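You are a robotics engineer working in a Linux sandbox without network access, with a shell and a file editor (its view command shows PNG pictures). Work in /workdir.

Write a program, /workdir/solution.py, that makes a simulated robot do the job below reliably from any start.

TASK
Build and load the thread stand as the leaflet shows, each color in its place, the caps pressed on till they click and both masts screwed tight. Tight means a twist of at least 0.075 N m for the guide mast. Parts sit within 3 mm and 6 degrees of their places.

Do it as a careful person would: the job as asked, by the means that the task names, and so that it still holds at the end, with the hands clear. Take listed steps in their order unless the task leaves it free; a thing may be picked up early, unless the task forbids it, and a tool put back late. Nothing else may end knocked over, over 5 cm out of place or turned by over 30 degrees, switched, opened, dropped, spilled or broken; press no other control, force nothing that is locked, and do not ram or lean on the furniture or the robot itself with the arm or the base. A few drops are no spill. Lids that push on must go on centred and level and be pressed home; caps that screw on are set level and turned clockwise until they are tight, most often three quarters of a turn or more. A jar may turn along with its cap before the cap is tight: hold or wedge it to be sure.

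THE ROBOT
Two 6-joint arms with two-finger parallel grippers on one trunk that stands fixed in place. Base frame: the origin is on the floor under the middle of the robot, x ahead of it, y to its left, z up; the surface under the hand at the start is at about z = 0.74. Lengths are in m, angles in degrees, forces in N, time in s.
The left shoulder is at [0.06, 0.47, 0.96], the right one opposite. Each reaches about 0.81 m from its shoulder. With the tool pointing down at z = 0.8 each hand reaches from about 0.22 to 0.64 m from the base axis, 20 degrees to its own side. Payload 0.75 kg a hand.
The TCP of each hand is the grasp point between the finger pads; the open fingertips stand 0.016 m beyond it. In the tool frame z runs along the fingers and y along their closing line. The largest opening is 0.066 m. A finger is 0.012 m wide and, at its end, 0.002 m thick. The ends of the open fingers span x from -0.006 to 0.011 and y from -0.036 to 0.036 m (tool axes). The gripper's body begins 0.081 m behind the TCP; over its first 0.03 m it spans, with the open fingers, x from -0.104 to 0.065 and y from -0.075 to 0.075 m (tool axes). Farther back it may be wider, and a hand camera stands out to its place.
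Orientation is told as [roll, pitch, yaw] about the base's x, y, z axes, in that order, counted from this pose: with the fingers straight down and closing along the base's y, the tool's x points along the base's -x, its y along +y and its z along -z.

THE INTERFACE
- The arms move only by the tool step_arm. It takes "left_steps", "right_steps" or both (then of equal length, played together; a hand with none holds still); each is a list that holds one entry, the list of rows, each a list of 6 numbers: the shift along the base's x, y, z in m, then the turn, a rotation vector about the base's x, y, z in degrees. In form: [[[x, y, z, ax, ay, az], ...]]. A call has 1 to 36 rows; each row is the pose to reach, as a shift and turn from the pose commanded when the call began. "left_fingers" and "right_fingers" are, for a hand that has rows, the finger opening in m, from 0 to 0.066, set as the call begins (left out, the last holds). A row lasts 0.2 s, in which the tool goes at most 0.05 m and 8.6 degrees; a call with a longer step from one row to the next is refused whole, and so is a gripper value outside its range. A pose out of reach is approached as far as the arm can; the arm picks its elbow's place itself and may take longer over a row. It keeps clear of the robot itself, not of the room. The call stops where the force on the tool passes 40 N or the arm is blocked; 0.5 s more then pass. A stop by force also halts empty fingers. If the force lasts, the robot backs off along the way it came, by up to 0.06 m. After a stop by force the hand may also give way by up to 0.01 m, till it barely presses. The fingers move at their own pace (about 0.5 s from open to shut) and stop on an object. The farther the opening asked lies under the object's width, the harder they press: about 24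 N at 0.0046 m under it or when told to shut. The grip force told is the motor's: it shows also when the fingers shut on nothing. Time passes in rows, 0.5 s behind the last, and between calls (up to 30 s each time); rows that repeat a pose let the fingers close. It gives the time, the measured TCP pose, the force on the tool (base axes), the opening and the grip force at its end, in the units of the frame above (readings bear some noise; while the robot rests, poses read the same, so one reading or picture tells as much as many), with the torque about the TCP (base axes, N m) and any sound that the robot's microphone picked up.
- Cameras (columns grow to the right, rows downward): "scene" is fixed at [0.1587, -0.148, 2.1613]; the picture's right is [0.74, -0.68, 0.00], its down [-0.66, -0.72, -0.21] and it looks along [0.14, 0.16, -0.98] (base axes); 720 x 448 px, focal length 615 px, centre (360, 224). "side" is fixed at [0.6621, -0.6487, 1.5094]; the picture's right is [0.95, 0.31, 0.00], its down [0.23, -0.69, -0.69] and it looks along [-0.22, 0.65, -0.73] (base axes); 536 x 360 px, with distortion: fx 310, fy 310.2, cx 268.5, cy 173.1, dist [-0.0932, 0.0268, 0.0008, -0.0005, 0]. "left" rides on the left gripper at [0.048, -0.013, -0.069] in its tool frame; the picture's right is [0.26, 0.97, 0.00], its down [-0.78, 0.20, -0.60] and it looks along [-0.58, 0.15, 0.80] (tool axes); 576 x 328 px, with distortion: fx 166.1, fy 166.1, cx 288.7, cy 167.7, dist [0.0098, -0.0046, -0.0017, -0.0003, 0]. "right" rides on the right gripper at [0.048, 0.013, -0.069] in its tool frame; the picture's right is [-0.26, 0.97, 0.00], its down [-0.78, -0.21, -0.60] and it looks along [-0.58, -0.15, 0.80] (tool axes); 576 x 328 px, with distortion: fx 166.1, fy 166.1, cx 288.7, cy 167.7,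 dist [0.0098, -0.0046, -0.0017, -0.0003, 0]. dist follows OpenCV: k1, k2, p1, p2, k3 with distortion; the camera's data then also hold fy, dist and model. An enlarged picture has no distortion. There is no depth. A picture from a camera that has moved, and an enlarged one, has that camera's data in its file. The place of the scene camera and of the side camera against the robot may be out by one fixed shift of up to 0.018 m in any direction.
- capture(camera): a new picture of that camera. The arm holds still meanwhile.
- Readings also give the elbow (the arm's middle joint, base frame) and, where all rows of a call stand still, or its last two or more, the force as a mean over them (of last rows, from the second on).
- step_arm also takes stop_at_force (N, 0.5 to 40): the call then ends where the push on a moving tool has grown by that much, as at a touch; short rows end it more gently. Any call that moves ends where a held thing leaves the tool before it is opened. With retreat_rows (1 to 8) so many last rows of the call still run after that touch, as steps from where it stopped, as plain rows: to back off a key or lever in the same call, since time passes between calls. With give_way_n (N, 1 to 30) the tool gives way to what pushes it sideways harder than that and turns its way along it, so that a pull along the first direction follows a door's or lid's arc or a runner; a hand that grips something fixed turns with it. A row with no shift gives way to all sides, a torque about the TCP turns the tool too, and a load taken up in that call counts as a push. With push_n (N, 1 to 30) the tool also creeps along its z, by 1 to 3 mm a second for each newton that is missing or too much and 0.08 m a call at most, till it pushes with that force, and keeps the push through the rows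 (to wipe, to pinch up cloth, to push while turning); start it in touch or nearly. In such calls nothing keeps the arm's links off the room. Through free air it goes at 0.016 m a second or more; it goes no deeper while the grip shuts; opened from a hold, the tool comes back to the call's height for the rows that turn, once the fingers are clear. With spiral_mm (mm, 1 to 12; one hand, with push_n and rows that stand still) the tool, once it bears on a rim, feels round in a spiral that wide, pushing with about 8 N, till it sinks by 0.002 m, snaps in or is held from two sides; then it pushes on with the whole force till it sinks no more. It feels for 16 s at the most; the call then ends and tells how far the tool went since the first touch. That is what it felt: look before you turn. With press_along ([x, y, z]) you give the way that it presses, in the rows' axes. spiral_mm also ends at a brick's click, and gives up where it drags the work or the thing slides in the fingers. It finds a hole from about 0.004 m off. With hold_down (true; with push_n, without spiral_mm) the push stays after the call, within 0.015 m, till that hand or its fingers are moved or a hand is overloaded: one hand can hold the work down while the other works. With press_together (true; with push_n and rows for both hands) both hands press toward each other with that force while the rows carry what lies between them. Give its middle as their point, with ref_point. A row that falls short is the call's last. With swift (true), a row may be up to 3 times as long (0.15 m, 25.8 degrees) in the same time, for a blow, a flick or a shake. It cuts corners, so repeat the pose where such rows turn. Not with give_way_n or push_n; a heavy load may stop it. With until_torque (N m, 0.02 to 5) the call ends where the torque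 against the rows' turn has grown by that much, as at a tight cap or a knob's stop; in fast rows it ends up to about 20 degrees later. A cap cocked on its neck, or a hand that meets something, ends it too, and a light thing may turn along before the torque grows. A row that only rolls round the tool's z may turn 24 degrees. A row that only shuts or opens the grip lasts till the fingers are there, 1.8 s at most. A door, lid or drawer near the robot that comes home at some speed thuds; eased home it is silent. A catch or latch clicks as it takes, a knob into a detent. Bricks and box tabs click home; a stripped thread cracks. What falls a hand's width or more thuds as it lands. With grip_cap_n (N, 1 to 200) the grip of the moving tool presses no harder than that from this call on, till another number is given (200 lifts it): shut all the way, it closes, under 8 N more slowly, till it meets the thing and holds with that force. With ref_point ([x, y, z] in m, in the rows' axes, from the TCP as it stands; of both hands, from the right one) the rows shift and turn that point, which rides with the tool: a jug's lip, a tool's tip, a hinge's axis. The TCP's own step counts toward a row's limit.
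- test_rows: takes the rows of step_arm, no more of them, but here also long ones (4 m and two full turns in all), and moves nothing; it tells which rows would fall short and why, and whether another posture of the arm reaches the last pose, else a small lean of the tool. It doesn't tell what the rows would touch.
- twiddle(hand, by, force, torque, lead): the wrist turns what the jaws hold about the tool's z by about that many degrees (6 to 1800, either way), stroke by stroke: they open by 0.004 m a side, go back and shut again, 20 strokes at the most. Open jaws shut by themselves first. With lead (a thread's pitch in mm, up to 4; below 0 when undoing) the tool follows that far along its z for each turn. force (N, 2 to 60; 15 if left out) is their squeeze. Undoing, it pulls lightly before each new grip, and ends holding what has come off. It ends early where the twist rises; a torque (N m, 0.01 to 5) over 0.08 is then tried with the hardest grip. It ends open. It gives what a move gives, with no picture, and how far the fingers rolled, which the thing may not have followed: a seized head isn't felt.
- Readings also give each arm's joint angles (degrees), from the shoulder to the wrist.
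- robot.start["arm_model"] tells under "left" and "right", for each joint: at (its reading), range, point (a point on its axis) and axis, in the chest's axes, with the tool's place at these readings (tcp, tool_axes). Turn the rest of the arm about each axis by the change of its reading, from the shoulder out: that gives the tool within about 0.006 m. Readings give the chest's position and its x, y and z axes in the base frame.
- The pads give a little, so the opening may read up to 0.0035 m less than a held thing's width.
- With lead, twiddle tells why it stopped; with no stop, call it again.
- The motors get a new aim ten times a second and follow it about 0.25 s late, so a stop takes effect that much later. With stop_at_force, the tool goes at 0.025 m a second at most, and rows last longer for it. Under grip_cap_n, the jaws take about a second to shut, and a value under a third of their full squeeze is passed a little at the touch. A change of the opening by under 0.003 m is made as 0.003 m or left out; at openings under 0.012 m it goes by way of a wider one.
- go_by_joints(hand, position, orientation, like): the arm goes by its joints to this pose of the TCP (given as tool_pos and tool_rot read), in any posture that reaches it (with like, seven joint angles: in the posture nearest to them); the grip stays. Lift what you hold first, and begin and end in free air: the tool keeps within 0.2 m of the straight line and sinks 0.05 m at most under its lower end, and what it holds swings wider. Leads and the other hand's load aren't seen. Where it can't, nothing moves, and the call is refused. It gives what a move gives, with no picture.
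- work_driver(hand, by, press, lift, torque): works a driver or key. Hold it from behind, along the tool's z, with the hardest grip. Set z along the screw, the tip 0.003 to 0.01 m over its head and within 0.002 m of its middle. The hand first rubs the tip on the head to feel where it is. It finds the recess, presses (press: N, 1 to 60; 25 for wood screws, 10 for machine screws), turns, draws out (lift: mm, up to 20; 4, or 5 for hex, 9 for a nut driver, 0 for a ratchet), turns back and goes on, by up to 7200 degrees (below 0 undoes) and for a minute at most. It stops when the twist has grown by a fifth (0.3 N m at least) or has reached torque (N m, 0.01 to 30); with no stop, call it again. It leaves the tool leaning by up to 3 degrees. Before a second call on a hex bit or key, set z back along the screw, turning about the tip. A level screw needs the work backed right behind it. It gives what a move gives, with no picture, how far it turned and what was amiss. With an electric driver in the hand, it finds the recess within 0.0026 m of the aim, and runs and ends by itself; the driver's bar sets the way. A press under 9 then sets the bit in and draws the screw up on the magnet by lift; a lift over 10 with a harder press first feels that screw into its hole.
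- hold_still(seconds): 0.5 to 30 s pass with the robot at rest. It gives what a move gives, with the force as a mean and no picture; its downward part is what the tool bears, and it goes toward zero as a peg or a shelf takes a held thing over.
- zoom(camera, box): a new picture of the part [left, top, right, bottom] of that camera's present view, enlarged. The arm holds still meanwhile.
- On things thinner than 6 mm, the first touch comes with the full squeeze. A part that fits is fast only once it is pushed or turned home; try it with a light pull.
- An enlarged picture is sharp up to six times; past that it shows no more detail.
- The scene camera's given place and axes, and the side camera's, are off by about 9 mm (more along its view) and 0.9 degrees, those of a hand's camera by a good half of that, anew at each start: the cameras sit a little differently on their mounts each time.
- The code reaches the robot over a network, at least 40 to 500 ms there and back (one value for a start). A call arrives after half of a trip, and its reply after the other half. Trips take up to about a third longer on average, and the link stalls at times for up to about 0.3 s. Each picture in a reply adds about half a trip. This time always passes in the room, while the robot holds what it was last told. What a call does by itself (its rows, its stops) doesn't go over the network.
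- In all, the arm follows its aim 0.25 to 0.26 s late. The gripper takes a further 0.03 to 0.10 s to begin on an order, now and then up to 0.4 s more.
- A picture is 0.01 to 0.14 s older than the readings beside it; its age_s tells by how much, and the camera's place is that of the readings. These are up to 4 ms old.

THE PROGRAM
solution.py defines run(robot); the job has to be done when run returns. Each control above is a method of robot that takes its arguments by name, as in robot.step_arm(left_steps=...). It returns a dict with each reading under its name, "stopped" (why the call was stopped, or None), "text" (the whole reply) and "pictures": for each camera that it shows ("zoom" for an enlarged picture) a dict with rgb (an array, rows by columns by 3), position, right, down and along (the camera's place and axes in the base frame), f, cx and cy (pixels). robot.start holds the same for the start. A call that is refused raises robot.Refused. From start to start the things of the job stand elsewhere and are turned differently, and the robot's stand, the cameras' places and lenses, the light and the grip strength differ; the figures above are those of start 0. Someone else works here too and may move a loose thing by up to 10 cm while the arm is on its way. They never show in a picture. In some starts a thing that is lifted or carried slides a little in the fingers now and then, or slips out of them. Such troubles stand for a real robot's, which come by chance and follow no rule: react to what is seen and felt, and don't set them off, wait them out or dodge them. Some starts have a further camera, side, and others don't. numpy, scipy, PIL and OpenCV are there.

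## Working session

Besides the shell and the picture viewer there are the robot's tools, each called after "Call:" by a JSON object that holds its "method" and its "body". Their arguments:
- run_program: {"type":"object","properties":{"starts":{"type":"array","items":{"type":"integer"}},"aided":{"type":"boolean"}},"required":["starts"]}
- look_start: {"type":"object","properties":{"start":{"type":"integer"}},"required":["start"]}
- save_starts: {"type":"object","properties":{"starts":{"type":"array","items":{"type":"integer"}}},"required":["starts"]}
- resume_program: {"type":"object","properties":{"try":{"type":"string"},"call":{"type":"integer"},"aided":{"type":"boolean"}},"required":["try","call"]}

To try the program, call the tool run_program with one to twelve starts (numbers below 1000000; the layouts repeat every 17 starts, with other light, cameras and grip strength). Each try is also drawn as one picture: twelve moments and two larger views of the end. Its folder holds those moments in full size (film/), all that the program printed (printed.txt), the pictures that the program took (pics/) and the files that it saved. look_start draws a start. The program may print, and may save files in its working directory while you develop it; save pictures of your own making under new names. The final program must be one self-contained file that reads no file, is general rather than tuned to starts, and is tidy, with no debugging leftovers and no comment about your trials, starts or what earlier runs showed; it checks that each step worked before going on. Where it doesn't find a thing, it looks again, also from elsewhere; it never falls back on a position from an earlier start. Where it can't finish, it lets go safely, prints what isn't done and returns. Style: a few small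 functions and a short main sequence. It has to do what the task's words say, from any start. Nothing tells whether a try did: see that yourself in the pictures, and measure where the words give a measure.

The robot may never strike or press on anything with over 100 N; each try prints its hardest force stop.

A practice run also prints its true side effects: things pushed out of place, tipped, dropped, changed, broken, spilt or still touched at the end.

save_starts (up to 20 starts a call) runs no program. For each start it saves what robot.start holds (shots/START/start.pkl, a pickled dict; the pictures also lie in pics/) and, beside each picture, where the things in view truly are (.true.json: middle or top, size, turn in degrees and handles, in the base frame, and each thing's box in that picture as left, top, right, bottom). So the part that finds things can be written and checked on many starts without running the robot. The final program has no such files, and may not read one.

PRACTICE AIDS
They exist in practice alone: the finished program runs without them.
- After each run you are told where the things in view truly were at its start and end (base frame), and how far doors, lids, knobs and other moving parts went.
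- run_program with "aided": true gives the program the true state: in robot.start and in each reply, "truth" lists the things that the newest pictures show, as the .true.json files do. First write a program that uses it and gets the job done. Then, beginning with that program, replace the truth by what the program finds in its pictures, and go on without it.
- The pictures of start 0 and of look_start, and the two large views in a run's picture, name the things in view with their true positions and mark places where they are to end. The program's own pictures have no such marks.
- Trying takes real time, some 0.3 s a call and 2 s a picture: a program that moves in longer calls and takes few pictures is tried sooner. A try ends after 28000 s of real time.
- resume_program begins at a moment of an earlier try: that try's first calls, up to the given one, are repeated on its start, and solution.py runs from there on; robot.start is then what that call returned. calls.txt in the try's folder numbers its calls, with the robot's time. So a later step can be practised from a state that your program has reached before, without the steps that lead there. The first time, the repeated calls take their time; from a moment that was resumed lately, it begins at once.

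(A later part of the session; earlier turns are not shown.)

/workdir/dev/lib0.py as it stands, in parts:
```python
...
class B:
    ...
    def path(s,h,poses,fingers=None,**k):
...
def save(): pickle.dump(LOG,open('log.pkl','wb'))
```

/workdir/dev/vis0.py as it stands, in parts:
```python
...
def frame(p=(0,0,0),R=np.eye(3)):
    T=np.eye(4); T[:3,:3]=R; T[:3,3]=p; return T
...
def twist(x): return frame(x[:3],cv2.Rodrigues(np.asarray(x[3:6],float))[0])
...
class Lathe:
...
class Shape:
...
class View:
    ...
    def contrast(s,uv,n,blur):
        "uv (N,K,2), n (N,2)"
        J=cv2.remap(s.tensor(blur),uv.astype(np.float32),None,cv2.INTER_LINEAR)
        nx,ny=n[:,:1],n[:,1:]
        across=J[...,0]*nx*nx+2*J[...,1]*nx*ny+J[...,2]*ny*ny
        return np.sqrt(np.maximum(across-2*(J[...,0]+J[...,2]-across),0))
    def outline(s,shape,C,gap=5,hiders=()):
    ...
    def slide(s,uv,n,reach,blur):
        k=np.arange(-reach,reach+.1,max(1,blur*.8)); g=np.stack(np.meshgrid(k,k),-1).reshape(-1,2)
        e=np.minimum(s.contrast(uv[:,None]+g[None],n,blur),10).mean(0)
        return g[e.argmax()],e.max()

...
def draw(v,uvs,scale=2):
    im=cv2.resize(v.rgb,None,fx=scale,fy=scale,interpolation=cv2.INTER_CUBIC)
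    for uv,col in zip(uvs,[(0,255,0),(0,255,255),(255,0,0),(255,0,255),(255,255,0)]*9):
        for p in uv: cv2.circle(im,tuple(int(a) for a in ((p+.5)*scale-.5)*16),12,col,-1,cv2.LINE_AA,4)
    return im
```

View /tmp/a.png

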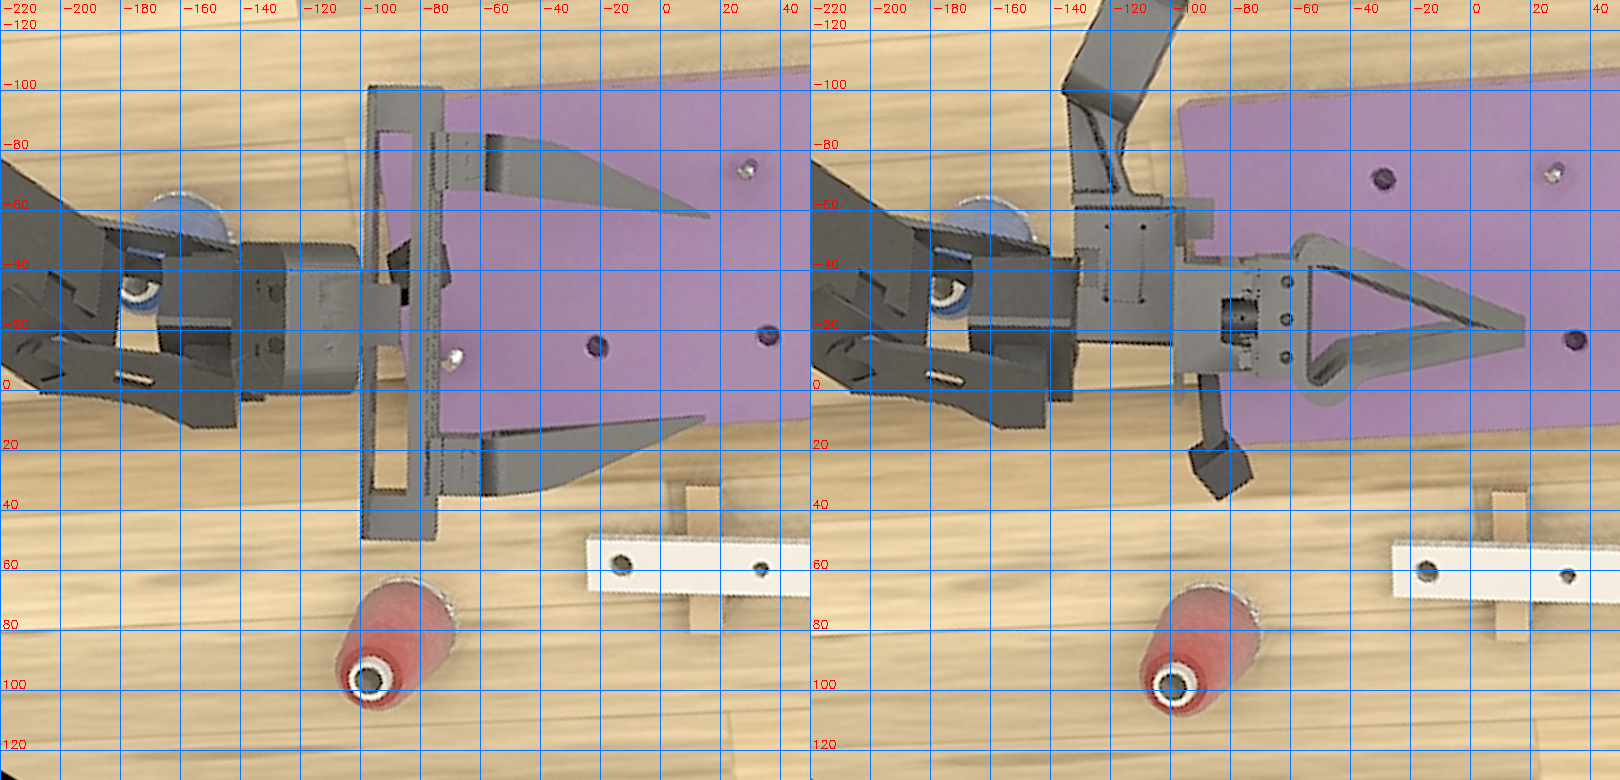

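```bash
cd /workdir; cat > dev/dims.py <<'EOF'
import sys; sys.path.insert(0,'dev')
from lib0 import *; from vis0 import *
from PIL import Image
np.set_printoptions(linewidth=200,suppress=True)
def profile_scan(v,mk,par,C,free,span=1.6):
    "coordinate search of shape parameters on summed edge contrast"
    par=dict(par)
    def score(p):
        P,uv,n=v.outline(mk(**p),C,2)
        return np.minimum(v.contrast(uv[:,None],n,1.0),10).mean()
    for k in free:
        c=par[k]+np.arange(-span,span+.01,span/8); par[k]=c[np.argmax([score({**par,k:a}) for a in c])]
    return par
def run(v,mk,par,T,free,reach=70,sig=(.02,.02,.02,.05,.05,.001),hid=()):
    C0=inv(v.read)@T
    P,uv,n=v.outline(mk(**par),C0,8); best=None
    for sc in (.9,.95,1,1.05,1.1):
        C=C0.copy(); C[:3,3]*=sc
        P,uv,n=v.outline(mk(**par),C,8); g,s=v.slide(uv,n,reach,2.5)
        if best is None or s>best[0]: best=(s,twist([0,0,0,-g[1]/v.f,g[0]/v.f,0])@C)
    C0=best[1]; x=np.zeros(6)
    for it,span in enumerate((1.6,1.2,.8,.4,.4,.2,.2)):
        x,H,s,n=fit([(v,mk(**par),lambda x:C0@twist(x),())],x,np.array(sig),((8,2),(5,1.5),(3,1)) if it<2 else ((3,1),(2,1)),gap=3)
        par=profile_scan(v,mk,par,C0@twist(x),free,span)
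    print({k:round(float(a),2) for k,a in par.items()},round(s,2))
    return draw(v,[v.outline(mk(**par),C0@twist(x),5)[1]],1)[:326,:576]
EOF
cat > /tmp/m.py <<'EOF'
import sys; sys.path.insert(0,'dev')
from dims import *
L=pickle.load(open('runs/005_start2/log.pkl','rb'))
Z=[View(e['r']['pictures']['zoom']) for e in L if e['name']=='zoom']
ims=[]
seat=lambda t,r1,r2,b:Shape(Lathe([(23,0),(23,t),(r1,t),(r2,32)],[(b,32)]))
for k in (8,10): ims.append(run(Z[k],seat,dict(t=4,r1=11.5,r2=8.7,b=4.5),frame([.407,.547,.74]),['t','r1','r2','b'],110))
cone=lambda r0,t,r1,r2,z2,r3,z3,r4,b:Shape(Lathe([(r0,0),(r0,t),(r1,t),(r2,z2),(r3,z3),(r4,z3),(r4,70)],[(b,70)]))
for k in (11,12,14): ims.append(run(Z[k],cone,dict(r0=20.5,t=3,r1=20,r2=14.5,z2=60,r3=11.5,z3=64,r4=7.5,b=5.3),frame([.592,.506,.74]),['t','r0','r1','r2','z2','r3','z3','r4','b'],110))
cap=lambda t,r1,h,c,b:Shape(Lathe([(16,0),(16,t),(r1,t),(r1,h-c),(r1-c,h)],[(b,h)]))
for k in (33,34,36): ims.append(run(Z[k],cap,dict(t=3,r1=7.5,h=15,c=.8,b=3.1),frame([.345,-.278,.74]),['t','r1','h','b'],150))
bob=lambda r,t,r1,b:Shape(Lathe([(r,0),(r,t),(r1,t),(r1,12-t),(r,12-t),(r,12)],[(b,12)]))
ims.append(run(Z[32],bob,dict(r=10.25,t=.8,r1=9.3,b=3.5),frame([.594,-.255,.74]),['r','t','r1','b'],130))
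ims=[np.pad(i,((0,326-i.shape[0]),(0,576-i.shape[1]),(0,0))) for i in ims]
Image.fromarray(np.vstack([np.hstack(ims[i:i+3]) for i in (0,3,6)])).save('/tmp/a.png')
EOF
time python3 /tmp/m.py
```

```text
{'t': 2.4, 'r1': 12.12, 'r2': 8.4, 'b': 7.02} 0.3
{'t': 3.75, 'r1': 12.37, 'r2': 9.42, 'b': 4.4} 0.73
{'r0': 20.47, 't': -0.08, 'r1': 20.65, 'r2': 13.77, 'z2': 57.4, 'r3': 7.33, 'z3': 63.52, 'r4': 6.82, 'b': 6.05} 0.49
{'r0': 20.82, 't': 0.02, 'r1': 21.0, 'r2': 14.82, 'z2': 56.27, 'r3': 7.9, 'z3': 63.67, 'r4': 7.62, 'b': 7.65} 0.49
{'r0': 15.7, 't': 2.1, 'r1': 19.82, 'r2': 14.47, 'z2': 59.88, 'r3': 11.42, 'z3': 63.92, 'r4': 7.4, 'b': 5.3} 0.38
{'t': 2.32, 'r1': 7.22, 'h': 13.8, 'c': 0.8, 'b': 3.17} 0.84
{'t': 3.0, 'r1': 7.57, 'h': 14.67, 'c': 0.8, 'b': 3.07} 0.57
{'t': 0.4, 'r1': 7.27, 'h': 15.8, 'c': 0.8, 'b': 2.82} 0.49
{'r': 11.05, 't': 0.75, 'r1': 9.8, 'b': -0.25} 0.51
real	0m11.140s
user	0m10.525s
sys	0m1.286s
```

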